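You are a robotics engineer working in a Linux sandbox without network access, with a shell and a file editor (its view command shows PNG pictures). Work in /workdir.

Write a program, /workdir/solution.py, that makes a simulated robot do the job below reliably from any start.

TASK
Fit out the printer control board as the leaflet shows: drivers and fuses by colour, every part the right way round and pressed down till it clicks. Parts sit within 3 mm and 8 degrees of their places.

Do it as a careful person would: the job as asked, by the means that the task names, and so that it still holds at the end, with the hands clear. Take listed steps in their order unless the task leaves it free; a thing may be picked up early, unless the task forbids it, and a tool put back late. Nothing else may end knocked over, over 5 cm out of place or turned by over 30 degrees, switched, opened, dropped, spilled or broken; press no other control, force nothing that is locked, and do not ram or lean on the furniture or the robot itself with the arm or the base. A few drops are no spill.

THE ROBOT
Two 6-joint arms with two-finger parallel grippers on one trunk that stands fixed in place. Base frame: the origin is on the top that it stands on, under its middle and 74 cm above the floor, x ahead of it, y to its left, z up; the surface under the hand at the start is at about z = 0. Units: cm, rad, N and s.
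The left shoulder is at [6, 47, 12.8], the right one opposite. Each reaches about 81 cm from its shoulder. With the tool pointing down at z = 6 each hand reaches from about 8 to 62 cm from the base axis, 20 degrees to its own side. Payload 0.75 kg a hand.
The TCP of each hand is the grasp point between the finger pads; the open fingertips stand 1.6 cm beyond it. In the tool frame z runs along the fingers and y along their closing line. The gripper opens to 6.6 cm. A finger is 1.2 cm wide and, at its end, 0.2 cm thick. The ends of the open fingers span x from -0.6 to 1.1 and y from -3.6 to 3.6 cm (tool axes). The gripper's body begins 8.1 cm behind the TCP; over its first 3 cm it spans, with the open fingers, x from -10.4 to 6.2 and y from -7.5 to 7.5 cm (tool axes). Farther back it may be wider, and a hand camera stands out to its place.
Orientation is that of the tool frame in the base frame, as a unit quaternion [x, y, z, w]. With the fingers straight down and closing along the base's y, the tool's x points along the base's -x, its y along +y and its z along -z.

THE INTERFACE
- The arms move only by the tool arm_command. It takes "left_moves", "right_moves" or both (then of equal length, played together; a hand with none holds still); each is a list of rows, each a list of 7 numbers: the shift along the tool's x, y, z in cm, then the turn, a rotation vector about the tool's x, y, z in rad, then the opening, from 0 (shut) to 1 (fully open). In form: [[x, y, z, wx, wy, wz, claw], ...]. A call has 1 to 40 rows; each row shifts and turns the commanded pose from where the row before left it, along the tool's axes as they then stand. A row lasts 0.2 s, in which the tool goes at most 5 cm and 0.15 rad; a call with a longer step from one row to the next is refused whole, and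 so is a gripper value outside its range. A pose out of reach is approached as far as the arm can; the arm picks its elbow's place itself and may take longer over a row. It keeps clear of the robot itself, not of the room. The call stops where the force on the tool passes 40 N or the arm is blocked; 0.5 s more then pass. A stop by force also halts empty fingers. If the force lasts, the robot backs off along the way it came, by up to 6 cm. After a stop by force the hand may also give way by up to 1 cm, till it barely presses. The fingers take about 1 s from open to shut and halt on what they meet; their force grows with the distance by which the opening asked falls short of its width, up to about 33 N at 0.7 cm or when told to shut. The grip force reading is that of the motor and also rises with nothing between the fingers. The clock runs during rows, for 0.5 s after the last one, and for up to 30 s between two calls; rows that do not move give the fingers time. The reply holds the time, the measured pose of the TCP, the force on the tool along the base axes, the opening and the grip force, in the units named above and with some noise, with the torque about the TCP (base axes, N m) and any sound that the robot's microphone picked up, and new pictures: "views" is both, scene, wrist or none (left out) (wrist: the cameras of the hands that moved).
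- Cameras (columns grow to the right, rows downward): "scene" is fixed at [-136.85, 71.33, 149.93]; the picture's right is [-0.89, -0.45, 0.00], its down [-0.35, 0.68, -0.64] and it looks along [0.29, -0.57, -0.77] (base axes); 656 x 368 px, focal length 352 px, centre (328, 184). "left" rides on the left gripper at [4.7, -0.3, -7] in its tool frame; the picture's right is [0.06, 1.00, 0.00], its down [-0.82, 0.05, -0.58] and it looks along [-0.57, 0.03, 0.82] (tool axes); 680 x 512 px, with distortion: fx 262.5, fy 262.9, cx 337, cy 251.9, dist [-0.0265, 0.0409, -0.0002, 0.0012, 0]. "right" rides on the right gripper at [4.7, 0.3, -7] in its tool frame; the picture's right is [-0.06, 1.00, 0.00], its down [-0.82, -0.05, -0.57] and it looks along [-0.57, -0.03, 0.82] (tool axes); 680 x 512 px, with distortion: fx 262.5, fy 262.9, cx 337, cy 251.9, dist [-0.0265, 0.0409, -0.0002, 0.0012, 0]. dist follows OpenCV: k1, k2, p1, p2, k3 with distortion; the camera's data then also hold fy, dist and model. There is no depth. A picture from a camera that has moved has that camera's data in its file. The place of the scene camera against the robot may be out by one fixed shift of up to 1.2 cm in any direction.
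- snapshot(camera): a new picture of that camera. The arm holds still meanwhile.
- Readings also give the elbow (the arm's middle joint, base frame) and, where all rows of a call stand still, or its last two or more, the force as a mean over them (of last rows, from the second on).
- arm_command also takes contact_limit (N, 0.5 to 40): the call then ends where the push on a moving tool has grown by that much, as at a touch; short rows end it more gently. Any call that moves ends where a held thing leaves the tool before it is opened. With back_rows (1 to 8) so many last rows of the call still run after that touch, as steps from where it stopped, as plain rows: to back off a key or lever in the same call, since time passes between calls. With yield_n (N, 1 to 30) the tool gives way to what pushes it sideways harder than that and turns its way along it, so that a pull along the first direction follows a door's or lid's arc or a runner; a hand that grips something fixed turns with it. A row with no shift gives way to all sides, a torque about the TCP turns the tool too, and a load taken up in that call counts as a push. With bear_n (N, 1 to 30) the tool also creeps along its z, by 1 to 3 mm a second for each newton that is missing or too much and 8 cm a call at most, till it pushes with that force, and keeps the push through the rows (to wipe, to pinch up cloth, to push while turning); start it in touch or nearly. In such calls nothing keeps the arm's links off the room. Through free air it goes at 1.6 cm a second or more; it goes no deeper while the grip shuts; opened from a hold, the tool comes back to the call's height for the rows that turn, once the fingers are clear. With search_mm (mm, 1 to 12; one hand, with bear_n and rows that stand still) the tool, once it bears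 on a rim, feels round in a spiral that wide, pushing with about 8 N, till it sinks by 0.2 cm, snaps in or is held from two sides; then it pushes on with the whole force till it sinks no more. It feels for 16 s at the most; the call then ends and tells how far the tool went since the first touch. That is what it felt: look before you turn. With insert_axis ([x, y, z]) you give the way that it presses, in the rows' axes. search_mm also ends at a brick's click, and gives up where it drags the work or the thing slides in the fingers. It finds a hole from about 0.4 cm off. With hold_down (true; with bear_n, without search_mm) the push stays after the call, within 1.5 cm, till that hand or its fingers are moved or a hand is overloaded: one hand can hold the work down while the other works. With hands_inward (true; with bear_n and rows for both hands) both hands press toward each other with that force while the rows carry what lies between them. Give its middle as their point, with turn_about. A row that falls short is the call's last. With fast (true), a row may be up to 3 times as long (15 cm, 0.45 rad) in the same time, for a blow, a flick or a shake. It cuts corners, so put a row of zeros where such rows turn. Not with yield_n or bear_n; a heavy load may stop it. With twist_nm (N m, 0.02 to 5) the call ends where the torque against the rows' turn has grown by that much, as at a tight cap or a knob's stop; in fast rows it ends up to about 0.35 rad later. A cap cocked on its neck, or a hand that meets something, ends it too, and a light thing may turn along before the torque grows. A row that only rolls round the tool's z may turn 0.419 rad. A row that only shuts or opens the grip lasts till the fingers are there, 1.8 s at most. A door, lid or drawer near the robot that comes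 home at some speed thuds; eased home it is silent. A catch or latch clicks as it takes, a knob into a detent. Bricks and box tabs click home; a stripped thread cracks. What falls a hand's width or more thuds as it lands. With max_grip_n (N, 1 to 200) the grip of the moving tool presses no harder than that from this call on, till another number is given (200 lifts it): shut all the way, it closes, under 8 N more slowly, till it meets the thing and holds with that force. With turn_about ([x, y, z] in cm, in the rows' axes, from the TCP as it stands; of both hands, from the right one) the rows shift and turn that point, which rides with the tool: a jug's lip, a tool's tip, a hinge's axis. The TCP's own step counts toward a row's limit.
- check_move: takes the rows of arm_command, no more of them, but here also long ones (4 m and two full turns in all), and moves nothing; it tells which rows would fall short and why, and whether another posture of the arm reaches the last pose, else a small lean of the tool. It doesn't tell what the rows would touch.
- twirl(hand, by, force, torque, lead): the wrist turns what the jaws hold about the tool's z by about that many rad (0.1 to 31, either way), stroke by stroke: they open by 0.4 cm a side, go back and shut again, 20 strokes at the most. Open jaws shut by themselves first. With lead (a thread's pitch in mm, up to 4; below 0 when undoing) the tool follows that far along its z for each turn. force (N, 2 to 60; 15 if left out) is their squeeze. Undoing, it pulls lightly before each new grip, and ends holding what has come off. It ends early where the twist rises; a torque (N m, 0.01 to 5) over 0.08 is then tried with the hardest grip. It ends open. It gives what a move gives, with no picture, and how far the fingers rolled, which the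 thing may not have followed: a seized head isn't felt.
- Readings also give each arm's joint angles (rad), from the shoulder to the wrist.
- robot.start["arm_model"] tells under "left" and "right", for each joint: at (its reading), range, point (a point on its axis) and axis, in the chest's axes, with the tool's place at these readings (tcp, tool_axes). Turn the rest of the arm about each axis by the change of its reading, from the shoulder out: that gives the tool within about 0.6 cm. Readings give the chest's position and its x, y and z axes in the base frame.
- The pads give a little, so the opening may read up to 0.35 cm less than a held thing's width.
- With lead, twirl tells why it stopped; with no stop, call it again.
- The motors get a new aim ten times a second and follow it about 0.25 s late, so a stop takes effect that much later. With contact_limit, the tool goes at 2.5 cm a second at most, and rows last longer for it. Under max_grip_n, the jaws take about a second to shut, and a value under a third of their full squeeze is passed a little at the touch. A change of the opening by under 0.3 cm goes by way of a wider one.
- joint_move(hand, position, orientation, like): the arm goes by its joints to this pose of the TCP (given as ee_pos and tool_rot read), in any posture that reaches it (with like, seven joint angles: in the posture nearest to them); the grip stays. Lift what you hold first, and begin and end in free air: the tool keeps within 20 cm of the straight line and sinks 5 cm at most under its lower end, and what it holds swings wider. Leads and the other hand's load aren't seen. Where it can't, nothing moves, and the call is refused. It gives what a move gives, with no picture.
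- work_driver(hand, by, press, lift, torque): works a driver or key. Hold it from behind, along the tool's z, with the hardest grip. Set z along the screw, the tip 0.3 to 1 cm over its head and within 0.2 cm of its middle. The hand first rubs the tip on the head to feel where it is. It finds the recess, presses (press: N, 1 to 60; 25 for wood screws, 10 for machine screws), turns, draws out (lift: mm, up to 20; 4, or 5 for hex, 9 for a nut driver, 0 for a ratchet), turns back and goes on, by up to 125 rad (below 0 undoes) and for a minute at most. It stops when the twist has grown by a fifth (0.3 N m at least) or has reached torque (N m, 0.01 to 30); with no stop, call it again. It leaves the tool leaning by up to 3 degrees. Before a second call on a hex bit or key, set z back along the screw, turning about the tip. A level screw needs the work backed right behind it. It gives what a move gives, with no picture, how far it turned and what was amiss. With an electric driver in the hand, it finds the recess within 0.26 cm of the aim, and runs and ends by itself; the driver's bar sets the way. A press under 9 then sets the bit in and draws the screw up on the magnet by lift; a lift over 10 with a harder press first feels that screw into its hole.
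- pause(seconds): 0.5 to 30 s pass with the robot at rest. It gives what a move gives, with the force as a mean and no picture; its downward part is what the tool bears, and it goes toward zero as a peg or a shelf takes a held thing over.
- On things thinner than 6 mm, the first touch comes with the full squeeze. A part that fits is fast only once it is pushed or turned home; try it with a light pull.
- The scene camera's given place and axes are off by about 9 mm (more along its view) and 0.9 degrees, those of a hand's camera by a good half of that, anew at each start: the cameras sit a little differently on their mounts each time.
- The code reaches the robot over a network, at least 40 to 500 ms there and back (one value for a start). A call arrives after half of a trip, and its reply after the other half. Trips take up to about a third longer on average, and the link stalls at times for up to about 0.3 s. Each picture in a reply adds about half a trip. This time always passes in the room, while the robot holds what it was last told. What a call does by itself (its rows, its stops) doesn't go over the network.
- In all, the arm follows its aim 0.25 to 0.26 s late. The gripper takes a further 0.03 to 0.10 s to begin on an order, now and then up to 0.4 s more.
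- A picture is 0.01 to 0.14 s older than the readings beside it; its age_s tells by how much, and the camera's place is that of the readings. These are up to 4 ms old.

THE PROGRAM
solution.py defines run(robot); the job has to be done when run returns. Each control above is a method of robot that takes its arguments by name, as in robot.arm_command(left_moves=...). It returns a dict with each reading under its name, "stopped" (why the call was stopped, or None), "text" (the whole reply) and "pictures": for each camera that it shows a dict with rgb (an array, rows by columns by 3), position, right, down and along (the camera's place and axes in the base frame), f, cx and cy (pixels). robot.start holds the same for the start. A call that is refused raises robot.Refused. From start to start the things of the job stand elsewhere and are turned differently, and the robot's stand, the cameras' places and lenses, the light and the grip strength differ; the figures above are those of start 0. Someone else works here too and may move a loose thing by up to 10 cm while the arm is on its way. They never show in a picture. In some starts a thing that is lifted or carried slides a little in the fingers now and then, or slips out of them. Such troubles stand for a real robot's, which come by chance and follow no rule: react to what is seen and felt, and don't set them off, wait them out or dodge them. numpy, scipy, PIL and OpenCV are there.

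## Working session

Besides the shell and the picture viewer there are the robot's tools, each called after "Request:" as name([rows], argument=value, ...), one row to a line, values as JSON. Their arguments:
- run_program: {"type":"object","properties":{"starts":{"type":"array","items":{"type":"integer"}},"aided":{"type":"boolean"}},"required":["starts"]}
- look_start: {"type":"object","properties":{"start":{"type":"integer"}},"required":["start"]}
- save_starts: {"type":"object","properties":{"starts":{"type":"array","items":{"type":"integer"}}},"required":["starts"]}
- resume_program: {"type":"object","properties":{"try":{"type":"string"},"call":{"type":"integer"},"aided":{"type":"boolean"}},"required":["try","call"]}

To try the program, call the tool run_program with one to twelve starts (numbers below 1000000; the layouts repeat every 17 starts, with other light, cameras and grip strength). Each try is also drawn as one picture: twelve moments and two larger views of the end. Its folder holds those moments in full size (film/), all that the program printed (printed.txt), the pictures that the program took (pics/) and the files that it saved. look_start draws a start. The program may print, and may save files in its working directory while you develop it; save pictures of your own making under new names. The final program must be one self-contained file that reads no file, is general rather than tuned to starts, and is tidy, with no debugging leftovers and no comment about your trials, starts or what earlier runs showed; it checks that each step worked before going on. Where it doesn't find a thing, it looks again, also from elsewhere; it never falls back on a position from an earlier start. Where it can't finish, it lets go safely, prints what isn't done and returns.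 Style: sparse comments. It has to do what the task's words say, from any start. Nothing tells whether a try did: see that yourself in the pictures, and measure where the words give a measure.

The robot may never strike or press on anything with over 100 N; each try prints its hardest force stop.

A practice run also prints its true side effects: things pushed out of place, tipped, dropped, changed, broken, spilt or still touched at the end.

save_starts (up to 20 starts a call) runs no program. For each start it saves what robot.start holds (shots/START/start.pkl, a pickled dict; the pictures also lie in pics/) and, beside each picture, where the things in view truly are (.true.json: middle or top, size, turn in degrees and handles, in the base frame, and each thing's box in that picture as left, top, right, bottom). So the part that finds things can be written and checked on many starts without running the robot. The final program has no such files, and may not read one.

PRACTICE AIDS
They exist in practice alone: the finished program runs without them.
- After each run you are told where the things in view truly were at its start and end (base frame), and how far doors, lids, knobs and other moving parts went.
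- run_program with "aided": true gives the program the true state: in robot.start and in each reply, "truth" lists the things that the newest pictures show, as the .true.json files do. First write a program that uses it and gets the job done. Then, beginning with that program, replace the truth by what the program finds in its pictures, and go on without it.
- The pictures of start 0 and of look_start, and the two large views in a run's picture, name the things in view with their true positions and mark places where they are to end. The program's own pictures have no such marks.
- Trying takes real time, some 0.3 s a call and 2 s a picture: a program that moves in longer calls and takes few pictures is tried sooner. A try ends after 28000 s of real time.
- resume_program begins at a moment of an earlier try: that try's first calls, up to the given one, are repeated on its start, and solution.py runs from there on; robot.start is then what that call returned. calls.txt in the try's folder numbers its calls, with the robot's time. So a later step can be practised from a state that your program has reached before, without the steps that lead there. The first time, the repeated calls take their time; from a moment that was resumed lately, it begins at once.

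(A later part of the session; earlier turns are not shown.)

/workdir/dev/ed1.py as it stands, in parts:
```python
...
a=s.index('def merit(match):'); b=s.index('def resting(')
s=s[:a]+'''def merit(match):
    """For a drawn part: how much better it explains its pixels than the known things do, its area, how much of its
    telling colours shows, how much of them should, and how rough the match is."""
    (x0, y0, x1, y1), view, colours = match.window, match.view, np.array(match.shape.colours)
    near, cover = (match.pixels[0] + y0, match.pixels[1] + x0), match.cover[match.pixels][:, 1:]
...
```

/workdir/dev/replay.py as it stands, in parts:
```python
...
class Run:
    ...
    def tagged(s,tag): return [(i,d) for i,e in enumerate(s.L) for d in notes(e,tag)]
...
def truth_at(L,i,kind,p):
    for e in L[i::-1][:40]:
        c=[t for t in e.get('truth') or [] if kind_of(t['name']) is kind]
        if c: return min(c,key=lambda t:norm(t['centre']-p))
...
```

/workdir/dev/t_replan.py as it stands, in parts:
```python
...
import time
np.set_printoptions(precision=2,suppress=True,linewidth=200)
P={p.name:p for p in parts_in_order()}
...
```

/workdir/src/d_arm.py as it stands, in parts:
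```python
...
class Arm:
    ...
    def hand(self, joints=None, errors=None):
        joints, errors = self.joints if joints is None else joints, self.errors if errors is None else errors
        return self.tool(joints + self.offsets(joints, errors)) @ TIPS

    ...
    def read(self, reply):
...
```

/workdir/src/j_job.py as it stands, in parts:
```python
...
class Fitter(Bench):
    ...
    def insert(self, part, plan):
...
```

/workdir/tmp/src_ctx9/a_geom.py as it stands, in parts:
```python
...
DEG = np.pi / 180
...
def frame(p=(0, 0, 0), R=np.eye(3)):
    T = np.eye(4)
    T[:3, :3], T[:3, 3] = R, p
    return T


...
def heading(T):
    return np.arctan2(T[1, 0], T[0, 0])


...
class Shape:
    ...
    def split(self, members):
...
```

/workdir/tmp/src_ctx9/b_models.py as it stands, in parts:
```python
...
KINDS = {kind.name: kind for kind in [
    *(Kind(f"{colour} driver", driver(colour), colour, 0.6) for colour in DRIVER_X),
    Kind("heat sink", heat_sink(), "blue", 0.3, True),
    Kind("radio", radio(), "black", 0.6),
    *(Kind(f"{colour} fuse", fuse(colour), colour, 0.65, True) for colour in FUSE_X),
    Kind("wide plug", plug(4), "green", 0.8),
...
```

```bash
cd /workdir; cat > tmp/q1.py <<'E'
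import sys; sys.path.insert(0,'/workdir/dev')
from replay import *
np.set_printoptions(precision=1,suppress=True,linewidth=220)
f=lambda v:'['+' '.join('%.1f'%x for x in v)+']'
for d in sorted(glob.glob('/workdir/runs/030*')):
    R=Run(d+'/slim.pkl'); L=R.L
    for i,n in R.tagged('home'):
        if 'sink' not in n['name']: continue
        j=max(k for k in range(i) if L[k]['call']=='joint_move'); side=L[j]['args']['hand']; a=R.arms[side]
        top=n['pose']@frame(KINDS['heat sink'].shape.hi[2]*Z)
        k=max(k for k in range(j) if L[k].get('truth')); t=truth_at(L,k,KINDS['heat sink'],top[:3,3]); dr=truth_at(L,k,KINDS[n['name'].split('the ')[1]],top[:3,3])
        s='%s %d %s d%s y%d T%d|'%(d[-2:],i,n['name'][17:20],f((np.array(t['centre'])-dr['centre'])*10),(t['yaw']-dr['yaw']+90)%180-90,t['tilt'])
        for k in range(j+2,min(i,j+5)+1):
            a.read(L[k]); s+=' '+f((a.hand()-top)[:3,3]*10)+'F%.0f'%L[k][side+'_force'][2]+(' <%s>'%L[k]['heard'] if L[k].get('heard') else '')
        print(s, 'yaw%d'%(heading(a.hand())/DEG))
E
sed -i 's/^np.set_p/import builtins; builtins.say=lambda *a,**k:None\nnp.set_p/' tmp/q1.py; ./py tmp/q1.py; grep -n "heat sink\|def driver\|driver" src/b_models.py | head -20
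```

```text
44 270 pur d[0.0 0.0 12.0] y-1 T0| [-1.9 -1.5 -0.3]F1 [-0.4 0.9 -2.0]F4 [-0.6 0.8 -2.5]F10 <snap> yaw178
44 297 red d[0.0 0.0 12.0] y0 T0| [-0.7 -0.7 2.6]F4 [-0.3 -0.2 0.1]F3 [-1.0 0.6 -1.9]F8 <snap> yaw179
44 322 yel d[0.0 0.0 12.0] y0 T0| [0.5 1.2 1.6]F0 [0.3 1.5 -1.6]F1 <snap> yaw-179
44 349 pin d[0.0 0.0 12.0] y0 T0| [-2.8 -1.0 1.0]F2 [-0.3 -0.1 -1.4]F2 [-0.7 -0.4 -2.3]F11 <snap> yaw179
45 199 pur d[0.0 0.0 12.0] y0 T0| [0.5 -0.9 2.3]F2 [-0.5 1.1 -1.4]F4 [-2.0 0.8 -2.4]F8 <snap, pop> yaw-178
45 335 red d[0.0 0.0 12.0] y0 T0| [-0.6 -0.7 2.0]F5 [-0.2 0.6 -1.1]F1 <snap> yaw0
45 362 yel d[0.0 0.0 12.0] y0 T0| [-0.6 0.7 3.0]F4 [0.1 -0.5 -0.9]F4 [-0.2 -0.1 -2.3]F11 <snap, pop> yaw-178
45 477 yel d[0.0 0.0 12.0] y0 T0| [-1.7 -0.8 1.1]F3 [-1.2 -0.3 -0.2]F3 <snap> yaw0
46 219 pur d[0.0 0.0 12.0] y0 T0| [-0.6 -1.3 0.1]F4 [0.4 0.2 0.1]F4 [-1.4 0.1 -2.2]F10 <snap, pop> yaw179
46 283 pur d[0.0 0.0 12.0] y0 T0| [-0.9 1.6 0.3]F1 [-0.4 1.4 -1.1]F4 <snap> yaw0
46 309 red d[0.0 0.0 12.0] y1 T0| [0.4 1.4 1.3]F4 [0.3 0.9 -0.1]F3 <snap> yaw-179
46 339 yel d[0.0 0.0 12.0] y1 T0| [-0.9 1.4 0.8]F1 [0.3 0.8 -0.4]F5 [0.6 1.3 -0.8]F14 [0.6 1.4 -0.8]F18 <snap> yaw44
46 365 pin d[0.0 0.0 12.0] y0 T0| [-0.5 -0.3 1.2]F4 [0.4 0.4 -1.2]F3 <snap> yaw-179
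47 184 pur d[0.0 0.0 12.0] y0 T0| [-0.6 -1.9 1.5]F4 [0.5 1.0 0.4]F5 <snap> yaw-178
47 211 red d[0.0 0.0 12.0] y1 T0| [-0.1 -0.3 1.8]F4 [-0.4 0.8 -1.3]F0 <snap> yaw-177
47 237 yel d[0.0 0.0 12.0] y-1 T0| [-0.8 -1.2 1.2]F2 [-0.4 0.0 -0.7]F4 <snap> yaw0
47 261 pin d[0.0 0.0 12.0] y-1 T0| [-1.4 -0.3 2.6]F3 [-0.7 1.3 -1.3]F5 <snap> yaw-179
48 225 pur d[0.0 0.0 12.0] y0 T0| [-1.7 -0.2 2.9]F4 [-1.2 0.7 -0.5]F5 [-3.1 0.5 -2.6]F14 [-3.9 0.4 -2.8]F18 yaw1
48 248 pur d[0.0 0.0 12.0] y-1 T0| [-0.3 1.7 0.9]F4 [0.1 1.2 -1.4]F5 <snap> yaw0
48 272 red d[0.0 0.0 12.0] y0 T0| [-0.3 -0.8 1.2]F6 [-0.6 -0.2 -1.9]F4 <snap> yaw0
48 300 yel d[0.0 0.0 12.0] y0 T0| [-0.4 -0.7 1.9]F4 [0.3 -0.7 -1.0]F3 [0.3 -1.1 -2.9]F9 <snap, pop> yaw0
48 447 pin d[0.0 0.0 12.0] y1 T0| [-2.0 1.5 0.4]F-0 [-1.5 -1.6 0.5]F4 [-2.6 -0.9 -1.3]F10 <snap, pop> yaw135
48 578 pin d[0.0 0.0 12.0] y0 T0| [-0.1 -0.5 3.8]F4 [-0.5 -0.2 -0.9]F6 [-2.0 -0.5 -1.9]F14 [-2.9 -0.5 -2.3]F20 yaw0
48 603 pin d[0.0 0.0 12.0] y-1 T0| [-1.4 -0.1 1.9]F2 [-0.6 -1.5 -1.5]F1 <snap> yaw179
49 192 pur d[0.0 0.0 12.0] y0 T0| [-1.1 2.1 0.8]F3 [-0.3 0.4 -0.8]F3 <snap> yaw0
49 222 red d[0.0 0.0 12.0] y0 T0| [-0.5 0.7 1.0]F3 [0.3 -0.3 -1.4]F4 <snap> yaw0
49 250 yel d[0.0 0.0 12.0] y0 T0| [-0.6 -0.6 2.1]F2 [-0.1 -0.9 -1.6]F5 <snap> yaw0
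49 280 pin d[0.0 0.0 12.0] y0 T0| [-0.6 1.8 1.0]F3 [0.2 0.1 0.2]F4 <snap> yaw-44
50 169 pur d[0.0 0.0 12.0] y0 T0| [-1.4 -0.0 0.4]F2 [-0.9 -0.3 -1.2]F5 [-1.3 0.0 -2.0]F10 <snap> yaw-179
50 194 red d[0.0 0.0 12.0] y0 T0| [-1.4 -1.3 1.0]F2 [-0.2 0.5 1.1]F5 <snap> yaw-135
50 221 yel d[0.0 0.0 12.0] y0 T0| [-1.0 -0.4 2.0]F4 [-1.6 -0.6 -0.7]F3 <snap> yaw1
50 248 pin d[0.0 0.0 12.0] y0 T0| [-0.7 -0.7 1.4]F3 [-1.1 -0.8 -1.2]F4 <snap> yaw179
51 200 pur d[0.0 0.0 12.0] y0 T0| [-1.6 -1.0 0.7]F2 [-0.1 1.3 -0.6]F4 <snap> yaw0
51 229 red d[0.0 0.0 12.0] y0 T0| [-1.4 1.9 -0.0]F4 [-0.6 0.9 -0.9]F4 [-3.2 0.5 -2.3]F11 [-4.0 0.3 -2.5]F19 yaw179
51 258 red d[0.0 0.0 12.0] y0 T0| [-0.6 -1.5 1.7]F0 [0.2 0.1 -1.0]F4 <snap> yaw0
51 282 yel d[0.0 0.0 12.0] y1 T0| [-1.9 0.6 2.4]F2 [-1.7 0.3 -1.2]F3 <snap> yaw179
51 311 pin d[0.0 0.0 12.0] y-1 T0| [-2.4 0.0 0.3]F4 [-1.4 0.4 0.5]F3 <snap> yaw0
50:    **{f"{colour} driver": Shape([board_socket(x + dx, 3.4, 0.478, 2.255, 0.6, paint, 0.13)
71:def driver(colour):
125:        self.telling = [colour] + {"radio": ["tin"], "card": ["white"]}.get(name, ["white"] * ("driver" in name))
126:        self.tint = 5 if colour == "brown" else 3 * (name.split()[-1] in ("driver", "plug", "radio"))
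139:    *(Kind(f"{colour} driver", driver(colour), colour, 0.6) for colour in DRIVER_X),
140:    Kind("heat sink", heat_sink(), "blue", 0.3, True),
149:RIVALS = {"brown fuse": "relay", "red fuse": "red driver", "blue fuse": "heat sink", "narrow plug": "wide plug", "radio": "card"}
163:SLOTS = {"driver": [frame((x, y, 0.6)) for x in (-2.4, 2.4) for y in (-0.4, 5)], "stick": [frame((2.8, -5.6, 0.6))],
```

```bash
cd /workdir; cat src/h_plan.py; sed -n 30,164p src/b_models.py
```

```text
from g_scene import *

# ---------------------------------------------------------------- choosing a grasp


@functools.lru_cache
def grasps(kind):
    """Ways to hold a part, in families of one width and direction: (width, hands in the part's frame, costs)."""
    shape, families = kind.shape, []
    for axis in (0, 1):
        across, width = 1 - axis, float(shape.size[axis])
        outer = shape.boxes[shape.boxes[:, 1, axis] > shape.hi[axis] - 0.05]
        face = np.zeros((3600, 3))
        face[:, [across, 2]] = (np.indices((60, 60)).reshape(2, -1).T + 0.5) / 60
        face = (shape.lo + face * shape.size) * (1 - np.eye(3)[axis])
        inside = (outer[:, None, 0] < face) & (face < outer[:, None, 1])
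        face = face[inside[..., [across, 2]].all(2).any(0)]
        for sign, tilt in itertools.product((1, -1), np.arange(-180, 180, 7.5) * DEG):
            closing = sign * np.eye(3)[axis]
            along = rot(tilt * closing) @ -Z
            R = np.c_[np.cross(closing, along), closing, along]
            x, _, z = (face @ R).T
            tips = np.array([(x.mean() + side, 0, z.min() + depth) for side in (0, -0.25, 0.25, -0.5, 0.5)
                             for depth in (0.2, 0.27, 0.34, 0.42, 0.5, 0.6, 0.7, 0.8, 0.9, 1.05, 1.2, 1.5)])
            back, aside = tips[:, 2:] - z, x - tips[:, :1]
            touch = (back > 0) & (aside > -0.485 - 0.36 * back) & (aside < 0.485 + 0.2 * back)
            area = touch.sum(1) * shape.size[across] * shape.size[2] / 3600
            off_axis = abs(touch @ face[:, across]) / (touch.sum(1) + 1)
            costs = 1 / np.sqrt(np.minimum(area, 1.2) + 1e-3) + 1.5 * off_axis + 0.15 * back.max(1)
            costs += 2 * np.maximum(back.min(1) - 0.25, 0) + 0.3 * abs(tips[:, 0] - x.mean())
            order = [k for k in np.argsort(costs) if area[k] > 0.03]
            if order:
                families.append((width, np.array([frame(R @ tips[k], R) for k in order]), costs[order]))
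    return families


def strain(arm, hand):
    """A cost for a slanted hand, a straight elbow or wrist, and joints near their ends; infinite out of reach."""
    slant = np.arccos(max(-1, min(-hand[2, 2], 1))) / DEG
    joints = arm.reach(hand, 0.05) if slant < 62 else None
    if joints is None or arm.reach(raised(hand, 3), 0.02) is None:
        return np.inf
    straightness = np.exp((LIMITS[:, 0] - joints) / 0.25) @ (0, 0, 2, 0, 0.4, 0)
    return (slant / 42) ** 2 + straightness + 0.5 * np.exp(-abs(joints[:, None] - LIMITS) / 0.2).sum()


def roomy(space, hands, width):
    """For some hands close to each other, whether there is room for them, shut on a part."""
    balls = hand_balls(width)
    if space.room(hands[0], balls) < -1.5:
        return np.zeros(len(hands), bool)
    tips = (balls[balls[:, 2] > -0.5, :3] @ hands[:, :3, :3].mT + hands[:, None, :3, 3]).reshape(-1, 3)
    near = space.distances(tips[:1])[:, 0] < 5
    return space.distances(tips, near).min(0, initial=1).reshape(len(hands), -1).min(1) > 0.06


def squeeze(space, hand, width):
    """A cost for how tight it is where the open hand comes straight down, and the opening that suits best."""
    options = [(np.inf, width)]
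    for play in (0.55, 0.35, 0.2):
        balls, room = hand_balls(width + 2 * play), 0.4
        for height in (0, 0.5, 1.2, 2.4):
            room = min(room, space.room(raised(hand, height), balls, 0.4))
            if room < 0.03:
                break
        else:
            options.append((0.1 / (room + 0.05) + 0.12 / play, width + 2 * play))
            if room > 0.39:
                break
    return min(options)


# A part on the table is planned for as if this much higher, since the fingertips may graze the mat.
GRAZE = 0.1
NO_PLAN = SimpleNamespace(cost=np.inf)
COST = operator.attrgetter("cost")


def plan_moves(arms, kind, start, goals, space, failed=()):
    """For each goal, the cheapest arm and grasp that take a part there; grasps like those that failed cost more."""
    usable, plans = [], []
    for width, hands, costs in grasps(kind):
        if (start @ hands[0])[2, 2] < -0.45 and (fits := roomy(space, start @ hands, width)).any():
            costs = costs[fits] + sum(np.exp(-norm(gap(hands[0], grasp)[3:]) / 0.5) for grasp in failed)
            usable += [(arm, width, hands[fits], first + costs, {})
                       for arm in arms if (first := strain(arm, start @ hands[fits][0])) < np.inf]
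    for goal in goals:
        best = NO_PLAN
        seconds = [strain(arm, goal @ hands[0]) for arm, _, hands, *_ in usable]
        for second, (arm, width, hands, costs, taking) in sorted(zip(seconds, usable), key=lambda each: each[0] + each[1][3][0]):
            for k in np.flatnonzero(roomy(space, goal @ hands, width))[:16] if second + costs[0] + 0.9 < best.cost else ():
                if k not in taking and second + costs[k] + 0.9 < best.cost:
                    taking[k] = squeeze(space, start @ hands[k], width)
                if k in taking and (cost := second + costs[k] + taking[k][0]) + 0.45 < best.cost:
                    leaving, loose = squeeze(space, goal @ hands[k], width)
                    if cost + leaving < best.cost and strain(arm, start @ hands[k]) + strain(arm, goal @ hands[k]) < np.inf:
                        best = SimpleNamespace(cost=cost + leaving, arm=arm, grasp=hands[k], width=width,
                                               wide=taking[k][1], loose=loose, goal=goal)
        plans.append(best)
    return plans


def stopovers(kind, spots):
    """Poses in which a part rests on the table, each with a cost for how easily it would tip."""
    for up in UPS[:6]:
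        heights = kind.shape.vertices @ up
        slender = np.ptp(heights) / sorted(np.ptp(kind.shape.vertices[heights < heights.min() + 0.16], axis=0) + 0.01)[1]
        if slender < 3.5:
            for spot, R in itertools.product(spots, [lying(up, yaw) for yaw in YAWS]):
                yield 0.3 * slender, frame(spot + (np.ptp(heights) / 2 + GRAZE) * Z - R @ kind.shape.middle, R)


def plan_stopover(arms, kind, start, seats, space, spots, failed):
    """The move to the pose on the table from which, even if it lands askew, a part gets best to its seat."""
    costs, poses = zip(*stopovers(kind, spots))
    onward = np.min([list(map(COST, plan_moves(arms, kind, seat, poses, space))) for seat in seats], 0)
    askew = grey_dilation(np.minimum(onward, 30).reshape(-1, len(YAWS)), (1, 3), mode="wrap").ravel()
    plans = plan_moves(arms, kind, start, poses, space, failed)
    costs = [0.5 * plan.cost + cost + 9 * (norm(gap(pose, start)) < 0.7) for plan, cost, pose in zip(plans, costs, poses)]
    best = np.argmin(costs + np.minimum(onward, 30) + 0.1 * askew)
    return plans[best], onward[best]


# ---------------------------------------------------------------- freeing a part that is stuck

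BACK = frame(-8 * Z)


def plan_pull(arms, kind, start, holder, pose, boxes, failed):
    """A grasp on a part in a holder, with the pose in which the other, shut hand keeps the holder from tipping up."""
    def leverage(spot):
        return min((holder.hi[k] + sign * spot[k]) / max(holder.hi[k] + sign * point[k], 0.1) for k in (0, 1) for sign in (1, -1))

    def possible(hand):
        in_reach = strain(helper, hand) + strain(helper, hand @ BACK) < np.inf and helper.reach(hand @ BACK)[0] < 1.4
        return in_reach and space.room(raised(hand, 0.4), hand_balls(0)) > 0.15

    arm, helper = sorted(arms, key=lambda arm: norm(arm.shoulder - start[:3, 3]))
    point, space, steps = (inv(pose) @ start)[:3, 3], Space(boxes), np.arange(-7, 7.1)
    away = np.arctan2(*(start[:3, 3] - helper.shoulder)[1::-1])
    turns = [facing(away + yaw * DEG, lean * DEG) @ rot(roll * DEG * Z)
             for lean in (-45, -35) for yaw in (0, -25, 25) for roll in range(0, 360, 45)]
    spots = [np.array([x, y, 0.6]) for x in steps for y in steps if abs(x) < holder.hi[0] - 1 and norm((x, y) - point[:2]) > 3]
    for spot in sorted(spots, key=leverage, reverse=True)[:25]:
        hands = filter(possible, (frame(carry(pose, spot), R) for R in turns))
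        for hand in sorted(hands, key=lambda hand: (carry(hand, BODY[:, :3]) @ rot(away * Z)[:, 0]).max())[:1]:
            taken = Space(boxes + hand_boxes(raised(hand, 0.5), 0) + hand_boxes(raised(hand, 1.5), 0))
            plan = plan_moves([arm], kind, start, [raised(start, 1)], taken, failed)[0]
            if plan.cost < 9:
                plan.helper, plan.holding = helper, hand
                return plan
    return NO_PLAN


def over_pcb(points):
    return (abs(points[..., :2]) < PLATE.boxes[1, 1, :2] + 0.1).all(-1)


def way_off(outline, fingers, space):
    """The cost and the steps of the way that slides points of a part and of the fingers off the PCB."""
    pivot, step = outline.mean(0) * (1, 1, 0), 0.125
    cells = np.dstack(np.meshgrid(np.arange(-14, 14, step), np.arange(-10, 10, step), 0, indexing="ij")) + pivot % step
    points, yaws = np.vstack([outline, fingers]) - pivot, np.arange(-5, 6) * 15 * DEG
    rooms = {z: space.distances(cells.reshape(-1, 3) + z * Z).min(0).reshape(cells.shape[:2]) for z in set(points[:, 2].round(2))}
    tolls, free = [], []
    for turned in (points @ rot(-yaw * Z) for yaw in yaws):
        room = np.min([np.roll(rooms[z], -np.rint(point[:2] / step).astype(int), (0, 1))
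                       for point, z in zip(turned, points[:, 2].round(2))], 0)
        tolls.append(step * (1 + (0.25 / np.maximum(room + 0.05, 0.02)) ** 2))
        free.append(~np.any([over_pcb(cells + point) for point in turned[:len(outline)]], 0))
    (columns, rows), tolls = cells.shape[:2], np.ravel(tolls)
    lengths = {1: 1, rows: 1, rows - 1: 1.4, rows + 1: 1.4, rows * columns: 2}
    graph = diags([(tolls[k:] + tolls[:-k]) / 2 * length for k, length in lengths.items()], list(lengths), format="csr")
    costs, onward, _ = dijkstra(graph, False, np.flatnonzero(free), True, min_only=True)
    nodes = [len(yaws) // 2 * rows * columns + norm(cells - pivot, axis=2).argmin()]
    while onward[nodes[-1]] >= 0:
        nodes.append(onward[nodes[-1]])
    return costs[nodes[0]], [frame(cells[i, j], rot(yaws[k] * Z)) @ frame(-pivot)
                             for k, i, j in zip(*np.unravel_index(nodes, np.shape(free)))]


def plan_slide(arms, kind, start, board, space, fittings, failed):
    """The arm, the upright grasp on a part's top and the hand's way that bring the part off the board."""
    shape, best = kind.shape, NO_PLAN
    top = shape.boxes[shape.boxes[:, 1, 2] > shape.hi[2] - 0.45]
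    lo, hi = top[:, 0].min(0), top[:, 1].max(0)
    corners = carry(inv(board) @ start, ring(*shape.middle[:2], *shape.size[:2], 0)) * (1, 1, 0) + (PCB + 0.05) * Z
    outline = np.linspace(corners, np.roll(corners, 1, 0), 6, endpoint=False).reshape(-1, 3)
    lowest = max(lo[2], PCB - start[2, 3]) + 0.1
    for axis, height in itertools.product((0, 1), {max(min(lowest + up, hi[2] - 0.3), lowest) for up in (0, 0.25, 0.65)}):
        width, closing = float(hi[axis] - lo[axis]), np.eye(3)[axis]
        hands = [frame((*(lo + hi)[:2] / 2, height), np.c_[np.cross(Z, sign * closing), sign * closing, -Z]) for sign in (1, -1)]
        if squeeze(space, start @ hands[0], width)[0] == np.inf:
            continue
        fingers = carry(inv(board) @ start @ hands[0], hand_balls(width)[:, :3])
        toll, steps = way_off(outline, fingers[fingers[:, 2] < 3], fittings)
        for arm, hand in itertools.product(arms, hands):
            way = [board @ step @ inv(board) @ start @ hand for step in steps]
            sideways = sum(abs((b - a)[:3, 3] @ a[:3, 0]) for a, b in zip(way, way[1:])) / (0.125 * len(way))
            taking, wide = squeeze(space, way[0], width)
            cost = 0.15 * toll + taking + 2 * sideways + 0.6 / (hi[2] - height) + max(strain(arm, each) for each in way)
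            cost += sum(norm(gap(hand, grasp)) < 0.2 for grasp in failed) * 1.5
            best = min(best, SimpleNamespace(cost=cost, arm=arm, grasp=hand, width=width, wide=wide, loose=wide, way=way), key=COST)
    return best
def likeness(rgb, colour):
    miss = ((rgb - nearest_shade(rgb, COLOURS[colour])) ** 2).sum(2)
    high, low = rgb.max(2), rgb.min(2)
    if COLOURS[colour][2] < 0.1:
        return np.exp(-miss / 72)
    return np.exp(-miss / (2 * (2.5 + 0.06 * (high - low)) ** 2)) * np.clip((high - low - 10) / 12, 0, 1)


# ---------------------------------------------------------------- the board (x right, y back, z from the table)

PCB = 1.5
DRIVER_X = {"purple": -7.5, "red": -4.2, "yellow": -0.9, "pink": 2.4}
FUSE_X = {"brown": 0.6, "red": 3.1, "blue": 5.6}


def board_socket(x, y, w, d, height, paint, wall=0.18):
    return socket(x, y, w, d, PCB, PCB + height, paint, wall)


SOCKETS = {
    **{f"{colour} driver": Shape([board_socket(x + dx, 3.4, 0.478, 2.255, 0.6, paint, 0.13)
                                  for dx, paint in ((-0.635, "white"), (0.635, colour))])
       for colour, x in DRIVER_X.items()},
    **{f"{colour} fuse": Shape([board_socket(x, -3.8, 0.61, 1.945, 0.66, colour, 0.165)])
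       for colour, x in FUSE_X.items()},
    "radio": Shape([board_socket(7.2, 3.6, 1.41, 0.86, 0.6, "yellow")]),
    "wide plug": Shape([board_socket(-7.2, -4, 3.29, 1.18, 0.81, "green")]),
    "narrow plug": Shape([board_socket(-2.8, -4, 1.77, 1.17, 0.81, "green")]),
    "relay": Shape([board_socket(8.4, -3.6, 1.3, 1.8, 0.72, "orange", 0.19)]),
    "stick": Shape([board_socket(-7.6, -0.2, 1.66, 0.87, 1.02, "metal", 0.16)]),
    "card": Shape([board_socket(7.0, 0, 2.88, 0.62, 1.2, "metal", 0.16)]),
}
CHIPS = [Shape([block(-1, -0.3, 1.6, 1.6, PCB, PCB + 0.09, "black")])] + [
    Shape([block(x + dx, -0.85, 0.63, 0.69, PCB, PCB + 0.19, "black") for dx in (0, 1)]) for x in (-4.88, 2.93)]
CAPACITORS = Shape([block(x + 1.72, 4.5, 0.6, 0.6, PCB, PCB + 0.7, "mirror") for x in DRIVER_X.values()])
FITTINGS = [*SOCKETS.values(), *CHIPS, CAPACITORS]
PLATE = Shape([block(0, 0, 22, 14, 0, 0.7, "mirror"), block(0, 0, 20, 12.4, 0.7, PCB, "lacquer")])

# ---------------------------------------------------------------- the parts, upright on z = 0 with the board's axes


def driver(colour):
    pins = [block(x, y, 0.07, 0.07, 0, 0.59, "gold") for x in (-0.635, 0.635) for y in np.linspace(-0.89, 0.89, 8)]
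    heads = [block(x, 0, 0.256, 2.03, 0.59, 0.855, paint + " head") for x, paint in ((-0.635, "white"), (0.635, colour))]
    card = block(0, 0, 1.54, 2.03, 0.855, 0.985, colour) + top_mark(-0.585, 0, 0.37, 2.03, 0.985, "white")
    return pins + heads + [card, block(0, 0, 0.57, 0.57, 0.985, 1.06, "black"),
                           block(0, -0.79, 0.22, 0.22, 0.985, 1.06, "metal")]


def heat_sink():
    fins = [block(0.3 * k, 0, 0.108, 1.36, 0.59, 1.6, "blue" if abs(k) == 3 else "blue fin") for k in range(-3, 4)]
    lips = [block(x, 0, 0.17, 1.36, 0, 0.3, "blue") for x in (-0.87, 0.87)]
    return fins + lips + [block(0, 0, 1.91, 1.36, 0.3, 0.59, "blue base"), top_mark(0, 0, 1.57, 1.36, 0, "mirror")]


def radio():
    card = block(0, 0, 2.58, 1.57, 0.82, 0.97, "black") + top_mark(0.95, 0, 0.5, 1.3, 0.97, "copper")
    can = block(-0.37, 0, 1.69, 1.28, 0.97, 1.46, "mirror can") + top_mark(-0.37, 0, 1.69, 1.28, 1.46, "tin")
    return [block(0, 0, 1, 0.5, 0, 0.82, "mirror"), card, can]


def fuse(colour):
    body = rounded(0, 0, 0.48, 1.88, 0.63, 1.86, colour, 0.03)
    for y, w, d in ((0, 0.32, 0.7), (-0.7, 0.16, 0.16), (0.7, 0.16, 0.16)):
        body += top_mark(0, y, w, d, 1.86, "metal label")
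    return [body] + [block(0, y, 0.08, 0.47, 0, 0.63, "metal") for y in (-0.463, 0.463)]


def plug(poles):
    body = rounded(0, 0, 0.757 * poles, 1.29, 0.8, 2.27, "green", 0.03)
    for x in 0.765 * (np.arange(poles) - (poles - 1) / 2):
        body += top_mark(x, 0.143, 0.43, 0.49, 2.27, "hole") + front_mark(x, 1.52, 0.39, 0.39, -0.655, "metal")
    return [body, block(0, 0, 0.757 * poles - 0.24, 0.74, 0, 0.8, "green foot")]


def relay():
    blades = [block(x, y, 0.08, 0.36, 0, 0.72, "metal") for x in (-0.36, 0.36) for y in (-0.453, 0.453)]
    return blades + [rounded(0, 0, 1.54, 1.99, 0.72, 2.89, "orange", 0.04)]


def stick():
    body = rounded(0, 0, 1.66, 0.81, 1.27, 4.47, "teal", 0.08) + front_mark(0, 3.55, 0.83, 0.83, -0.405, "white")
    return [body, block(0, 0, 1.2, 0.45, 0, 1.27, "metal")]


def card():
    head = block(0, 0, 2.36, 0.2, 1.2, 3.19, "black") + front_mark(0, 2.29, 2.06, 1.53, -0.1, "white")
    return [head, block(0, 0, 2.36, 0.2, 0, 1.2, "black foot")]


class Kind:
    """A sort of part; `depth` is how far it goes in, and a reversible one may go in either way round."""

    def __init__(self, name, solids, colour, depth, reversible=False):
        self.name, self.shape, self.colour, self.depth = name, Shape(solids), colour, depth
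        self.telling = [colour] + {"radio": ["tin"], "card": ["white"]}.get(name, ["white"] * ("driver" in name))
        self.tint = 5 if colour == "brown" else 3 * (name.split()[-1] in ("driver", "plug", "radio"))
        self.good_fit = {"black": 0.6, "green": 2.0}.get(colour, 1.0)
        self.marked_in_front = name.split()[-1] in ("plug", "stick", "card")
        self.turns = [frame(R=rot(turn * Z)) for turn in (0, np.pi)[:1 + reversible]]
        lo, hi = max(self.shape.boxes, key=lambda box: norm(box[1] - box[0]))
        self.lookalikes = [frame((np.eye(3) - R) @ (lo + hi) / 2, R) for R in Rotation.create_group("O").as_matrix()
                           if abs(abs(R @ (hi - lo)) - (hi - lo)).max() < 0.5]

    def turn_between(self, A, B):
        return np.arccos(np.clip(max(((A @ turn)[:3, :3] * B[:3, :3]).sum() for turn in self.turns) / 2 - 0.5, -1, 1))


KINDS = {kind.name: kind for kind in [
    *(Kind(f"{colour} driver", driver(colour), colour, 0.6) for colour in DRIVER_X),
    Kind("heat sink", heat_sink(), "blue", 0.3, True),
    Kind("radio", radio(), "black", 0.6),
    *(Kind(f"{colour} fuse", fuse(colour), colour, 0.65, True) for colour in FUSE_X),
    Kind("wide plug", plug(4), "green", 0.8),
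    Kind("narrow plug", plug(2), "green", 0.8),
    Kind("relay", relay(), "orange", 0.72, True),
    Kind("stick", stick(), "teal", 1.1),
    Kind("card", card(), "black", 1.2),
]}
RIVALS = {"brown fuse": "relay", "red fuse": "red driver", "blue fuse": "heat sink", "narrow plug": "wide plug", "radio": "card"}


def holder(width, slots):
    return Shape([block(0, 0, width, 15.6, 0, 0.6, "tray")] + [socket(*slot, 0.6, 0.6 + h, "grey", 0.2) for *slot, h in slots])


HOLDERS = [
    holder(10.4, [(x + dx, y, 0.68, 2.4, 0.6) for x in (-2.4, 2.4) for dx in (-0.635, 0.635) for y in (-0.4, 5)]
           + [(2.8, -5.6, 1.8, 1, 1.1), (-2.6, -5.6, 2.95, 0.75, 1.2)]),
    holder(11.2, [(x, -5.8, 0.68, 2.05, 0.65) for x in (-3.7, 0, 3.7)]
           + [(-2.6, -0.2, 3.35, 1.25, 0.8), (3.4, -0.2, 1.85, 1.25, 0.8), (-2.8, 5.2, 1.45, 0.95, 0.6),
              (3, 5.2, 1.35, 1.85, 0.72)]),
]
SLOTS = {"driver": [frame((x, y, 0.6)) for x in (-2.4, 2.4) for y in (-0.4, 5)], "stick": [frame((2.8, -5.6, 0.6))],
         "card": [frame((-2.6, -5.6, 0.6))]}
```

```bash
cd /workdir; for s in 44 47 49 50 51; do ./py dev/summ.py 030_start$s | grep -v "sink "; done; ./py dev/summ.py 030_start46 | tail -11
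```

```text
== 030_start44 L 10
  26 purpleD      E2.9 plan2.9 g3 d1/-1 p11 p17 p23 p29 E3.3 * home OK
  59 redD         E2.9 plan4.0 g1 d0/-2 * p11 E2.6 OK
  84 yellowD      E2.9 plan3.1 g1 d3/-4 p11 p17 p23 p29 TROUBLE(not go in) E2.9 plan3.3 g2 TROUBLE(grip was wrong) E2.9 plan3.3 g3 TROUBLE(grip was wrong) E2.9 plan3.9 g2 TROUBLE(grip was wrong) E2.9 plan4.0 g2 d1/-4 p11 p17 p23 p29 E2.7 * p11 home E2.5 OK
 187 pinkD        E2.9 plan3.9 g3 TROUBLE(grip was wrong) E2.9 g1 E2.9 plan3.6 g1 d0/-2 * p11 OK
 352 radio        E2.5 plan4.1 g1 d1/-2 p11 * p17 E2.9 OK
 376 brown fuse   E2.9 stage4.2 g1 E2.9 plan6.5 g3 d1/-4 p11 * p17 E3.0 OK
 420 red fuse     E2.9 plan6.6 g1 d1/-6 d0/-5 * p11 E2.9 OK
 452 blue fuse    E2.9 stage3.6 g1 E2.9 plan6.4 g1 d0/-4 p11 * p17 E2.8 OK
 492 wide plug    E2.7 plan2.2 g0 d1/-5 p11 * p17 OK
 513 narrow plug  E2.7 plan2.1 g1 d1/-6 p11 * p17 OK
 534 relay        E2.9 plan2.1 g2 d1/-4 p11 p17 * p23 OK
 558 stick        E3.7 plan2.1 g3 d1/-10 p11 * p17 OK
 583 card         E3.2 plan3.0 g2 d0/-8 p11 * p17 OK
final brown fuse z2.5 T2;
== 030_start47 L 13
  26 purpleD      E-2.6 E2.9 plan2.9 g1 d0/-1 * p11 OK
  55 redD         E2.9 plan3.0 g2 d0/-1 p11 p17 p23 p29 E3.0 * p11 home OK
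  88 yellowD      E2.9 plan3.1 g3 TROUBLE(grip was wrong) E2.9 plan3.2 g3 d1/-2 p11 p17 p23 p29 E2.7 * p11 home OK
 136 pinkD        E2.9 plan3.6 g1 d0/-3 * p11 E2.6 OK
 264 radio        E2.9 g2 E2.6 plan3.8 g3 d1/-2 p11 * p17 OK
 318 brown fuse   E2.7 plan6.4 STOP g2 d2/-3 * p11 OK
 341 red fuse     E2.9 stage3.4 g1 E2.9 plan6.3 g1 d1/-2 p11 * p17 OK
 376 blue fuse    E2.9 stage6.1 g1 E2.9 plan6.6 TROUBLE(it has moved) E2.9 plan6.6 g5 d1/-6 p11 * p17 E2.9 OK
 426 wide plug    E2.7 plan2.2 g2 d1/-6 p11 * p17 OK
 447 narrow plug  E2.5 plan2.1 g3 d1/-5 p11 * p17 OK
 471 relay        E2.9 plan2.0 g1 d1/-4 p11 * p17 OK
 493 stick        E3.7 plan2.1 g1 d1/-10 p11 p17 * p23 OK
 516 card         E3.5 plan3.0 g0 d1/-10 p11 * p17 OK
final radio module z2.2 T2;
== 030_start49 L 15
  25 brown fuse   E2.9 slide3.0 g0
  44 blue fuse    E2.0 E2.4 slide3.9 g1
  72 purpleD      E2.9 plan3.0 g1 d0/-1 * p11 OK
  95 redD         E2.9 plan4.0 g2 d0/-1 p11 p17 p23 p29 E3.0 * home OK
 127 yellowD      E2.9 plan3.5 g1 d1/-1 * p11 OK
 147 pinkD        E2.9 plan4.0 g2 d0/-0 * p11 OK
 284 radio        E2.9 plan3.5 g1 d1/-4 p11 * p17 OK
 308 brown fuse   E2.9 E2.9 stage3.1 TROUBLE(fingers met something) E2.9 stage3.1 g1 E2.8 plan6.3 g1 d2/-4 p11 * p17 OK
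 355 red fuse     E2.9 stage3.8 g1 E2.9 plan6.2 g1 d1/-5 p11 * p17 OK
 399 blue fuse    E2.9 stage3.1 g1 E2.9 plan6.1 g3 d1/-4 * p11 E3.0 OK
 440 wide plug    E2.7 plan2.3 g2 d1/-4 p11 p17 * p23 E2.7 OK
 467 narrow plug  E2.6 plan2.1 g1 d1/-6 p11 * p17 OK
 488 relay        E2.9 plan2.2 g1 d1/-4 p11 p17 * p23 OK
 513 stick        E3.7 plan2.1 g1 d1/-10 p11 * p17 OK
 535 card         E3.0 plan3.3 g1 d0/-7 p11 * p17 OK
final radio module z2.2 T2;
== 030_start50 L 16
  25 relay        E2.9 slide1.8 g2
  50 purpleD      E2.9 plan2.9 g2 d0/-1 * p11 OK
  73 redD         E3.7 plan3.0 g2 TROUBLE(grip was wrong) E3.7 plan3.1 g1 d0/-1 * p11 OK
 104 yellowD      E2.9 plan3.9 g1 d1/-2 * p11 OK
 127 pinkD        E2.9 plan3.7 g1 d2/-5 * p11 OK
 251 radio        E2.9 plan3.5 g1 d1/-2 p11 * p17 OK
 272 brown fuse   E2.9 plan6.8 g2 d2/-3 p11 * p17 OK
 296 red fuse     E-1.8 E-0.6 E2.9 stage3.3 g2 E2.9 plan6.5 g2 d2/-3 p11 * p17 OK
 346 blue fuse    E2.9 plan6.1 g1 d1/-4 p11 * p17 E3.0 OK
 373 wide plug    E2.7 plan2.5 g1 d1/-6 p11 p17 * p23 OK
 395 narrow plug  E2.7 plan2.1 g1 d1/-5 p11 * p17 OK
 416 relay        E2.9 plan2.7 g2 d1/-4 p11 p17 * p23 OK
 441 stick        E3.7 plan2.1 g2 d1/-6 p11 * p17 OK
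 465 card         E3.2 plan2.9 g1 d0/-8 p11 * p17 OK
final radio module z2.2 T4;
== 030_start51 L 0
  25 blue fuse    E2.9 slide3.3 g2
  61 purpleD      E2.9 plan3.2 g1 d1/-2 * p11 OK
  81 redD         E2.9 plan4.0 g0 d0/-2 * p11 E3.2 OK
 106 yellowD      E2.9 plan4.5 g1 d1/-5 * p11 OK
 126 pinkD        E2.9 stage6.7 g2 E2.7 plan6.6 g2 d0/-1 p11 p17 p23 p29 E3.0 * p11 home OK
 314 radio        E2.9 plan3.5 g2 d2/-1 p11 * p17 OK
 338 brown fuse   E2.5 E2.9 stage3.4 g1 E2.9 plan6.0 g1 d1/-4 p11 * p17 OK
 380 red fuse     E2.9 plan6.8 g1 d0/-3 * p11 E3.0 OK
 403 blue fuse    E2.9 plan6.7 g1 d1/-6 p11 * p17 E3.0 OK
 430 wide plug    E2.7 plan2.1 g2 d1/-6 p11 p17 * p23 E2.7 OK
 455 narrow plug  E2.7 plan2.0 g1 d2/-6 p11 * p17 OK
 478 relay        E2.6 E2.9 plan2.0 g1 d0/-4 p11 * p17 OK
 502 stick        E3.7 plan2.3 g2 d2/-11 d0/-8 p11 * p17 OK
 533 card         E2.7 plan4.4 g1 d1/-10 p11 * p17 OK
final red fuse z2.5 T2;
 343 sink pinkD   E2.9 plan2.2 g3 d1/-3 * home OK
 368 radio        E2.9 plan3.5 g1 d0/-2 p11 * p17 E3.6 OK
 391 brown fuse   E2.8 plan6.6 g2 d1/-3 p11 * p17 E3.3 OK
 414 red fuse     E2.9 plan6.4 g3 d1/-4 p11 * p17 E3.0 OK
 439 blue fuse    E2.9 stage3.4 g0 E2.9 plan6.3 g2 d1/-4 p11 * p17 E3.0 OK
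 480 wide plug    E2.5 plan2.3 g1 d1/-5 p11 * p17 OK
 504 narrow plug  E2.7 plan2.2 g1 d1/-5 p11 * p17 OK
 529 relay        E2.9 stage2.8 g1 E2.9 plan5.0 g3 d1/-5 p11 * p17 OK
 568 stick        E3.7 plan2.1 g1 d0/-8 p11 p17 * p23 OK
 591 card         E2.7 plan3.0 g1 d0/-9 p11 * p17 OK
final radio module z2.2 T2;
```

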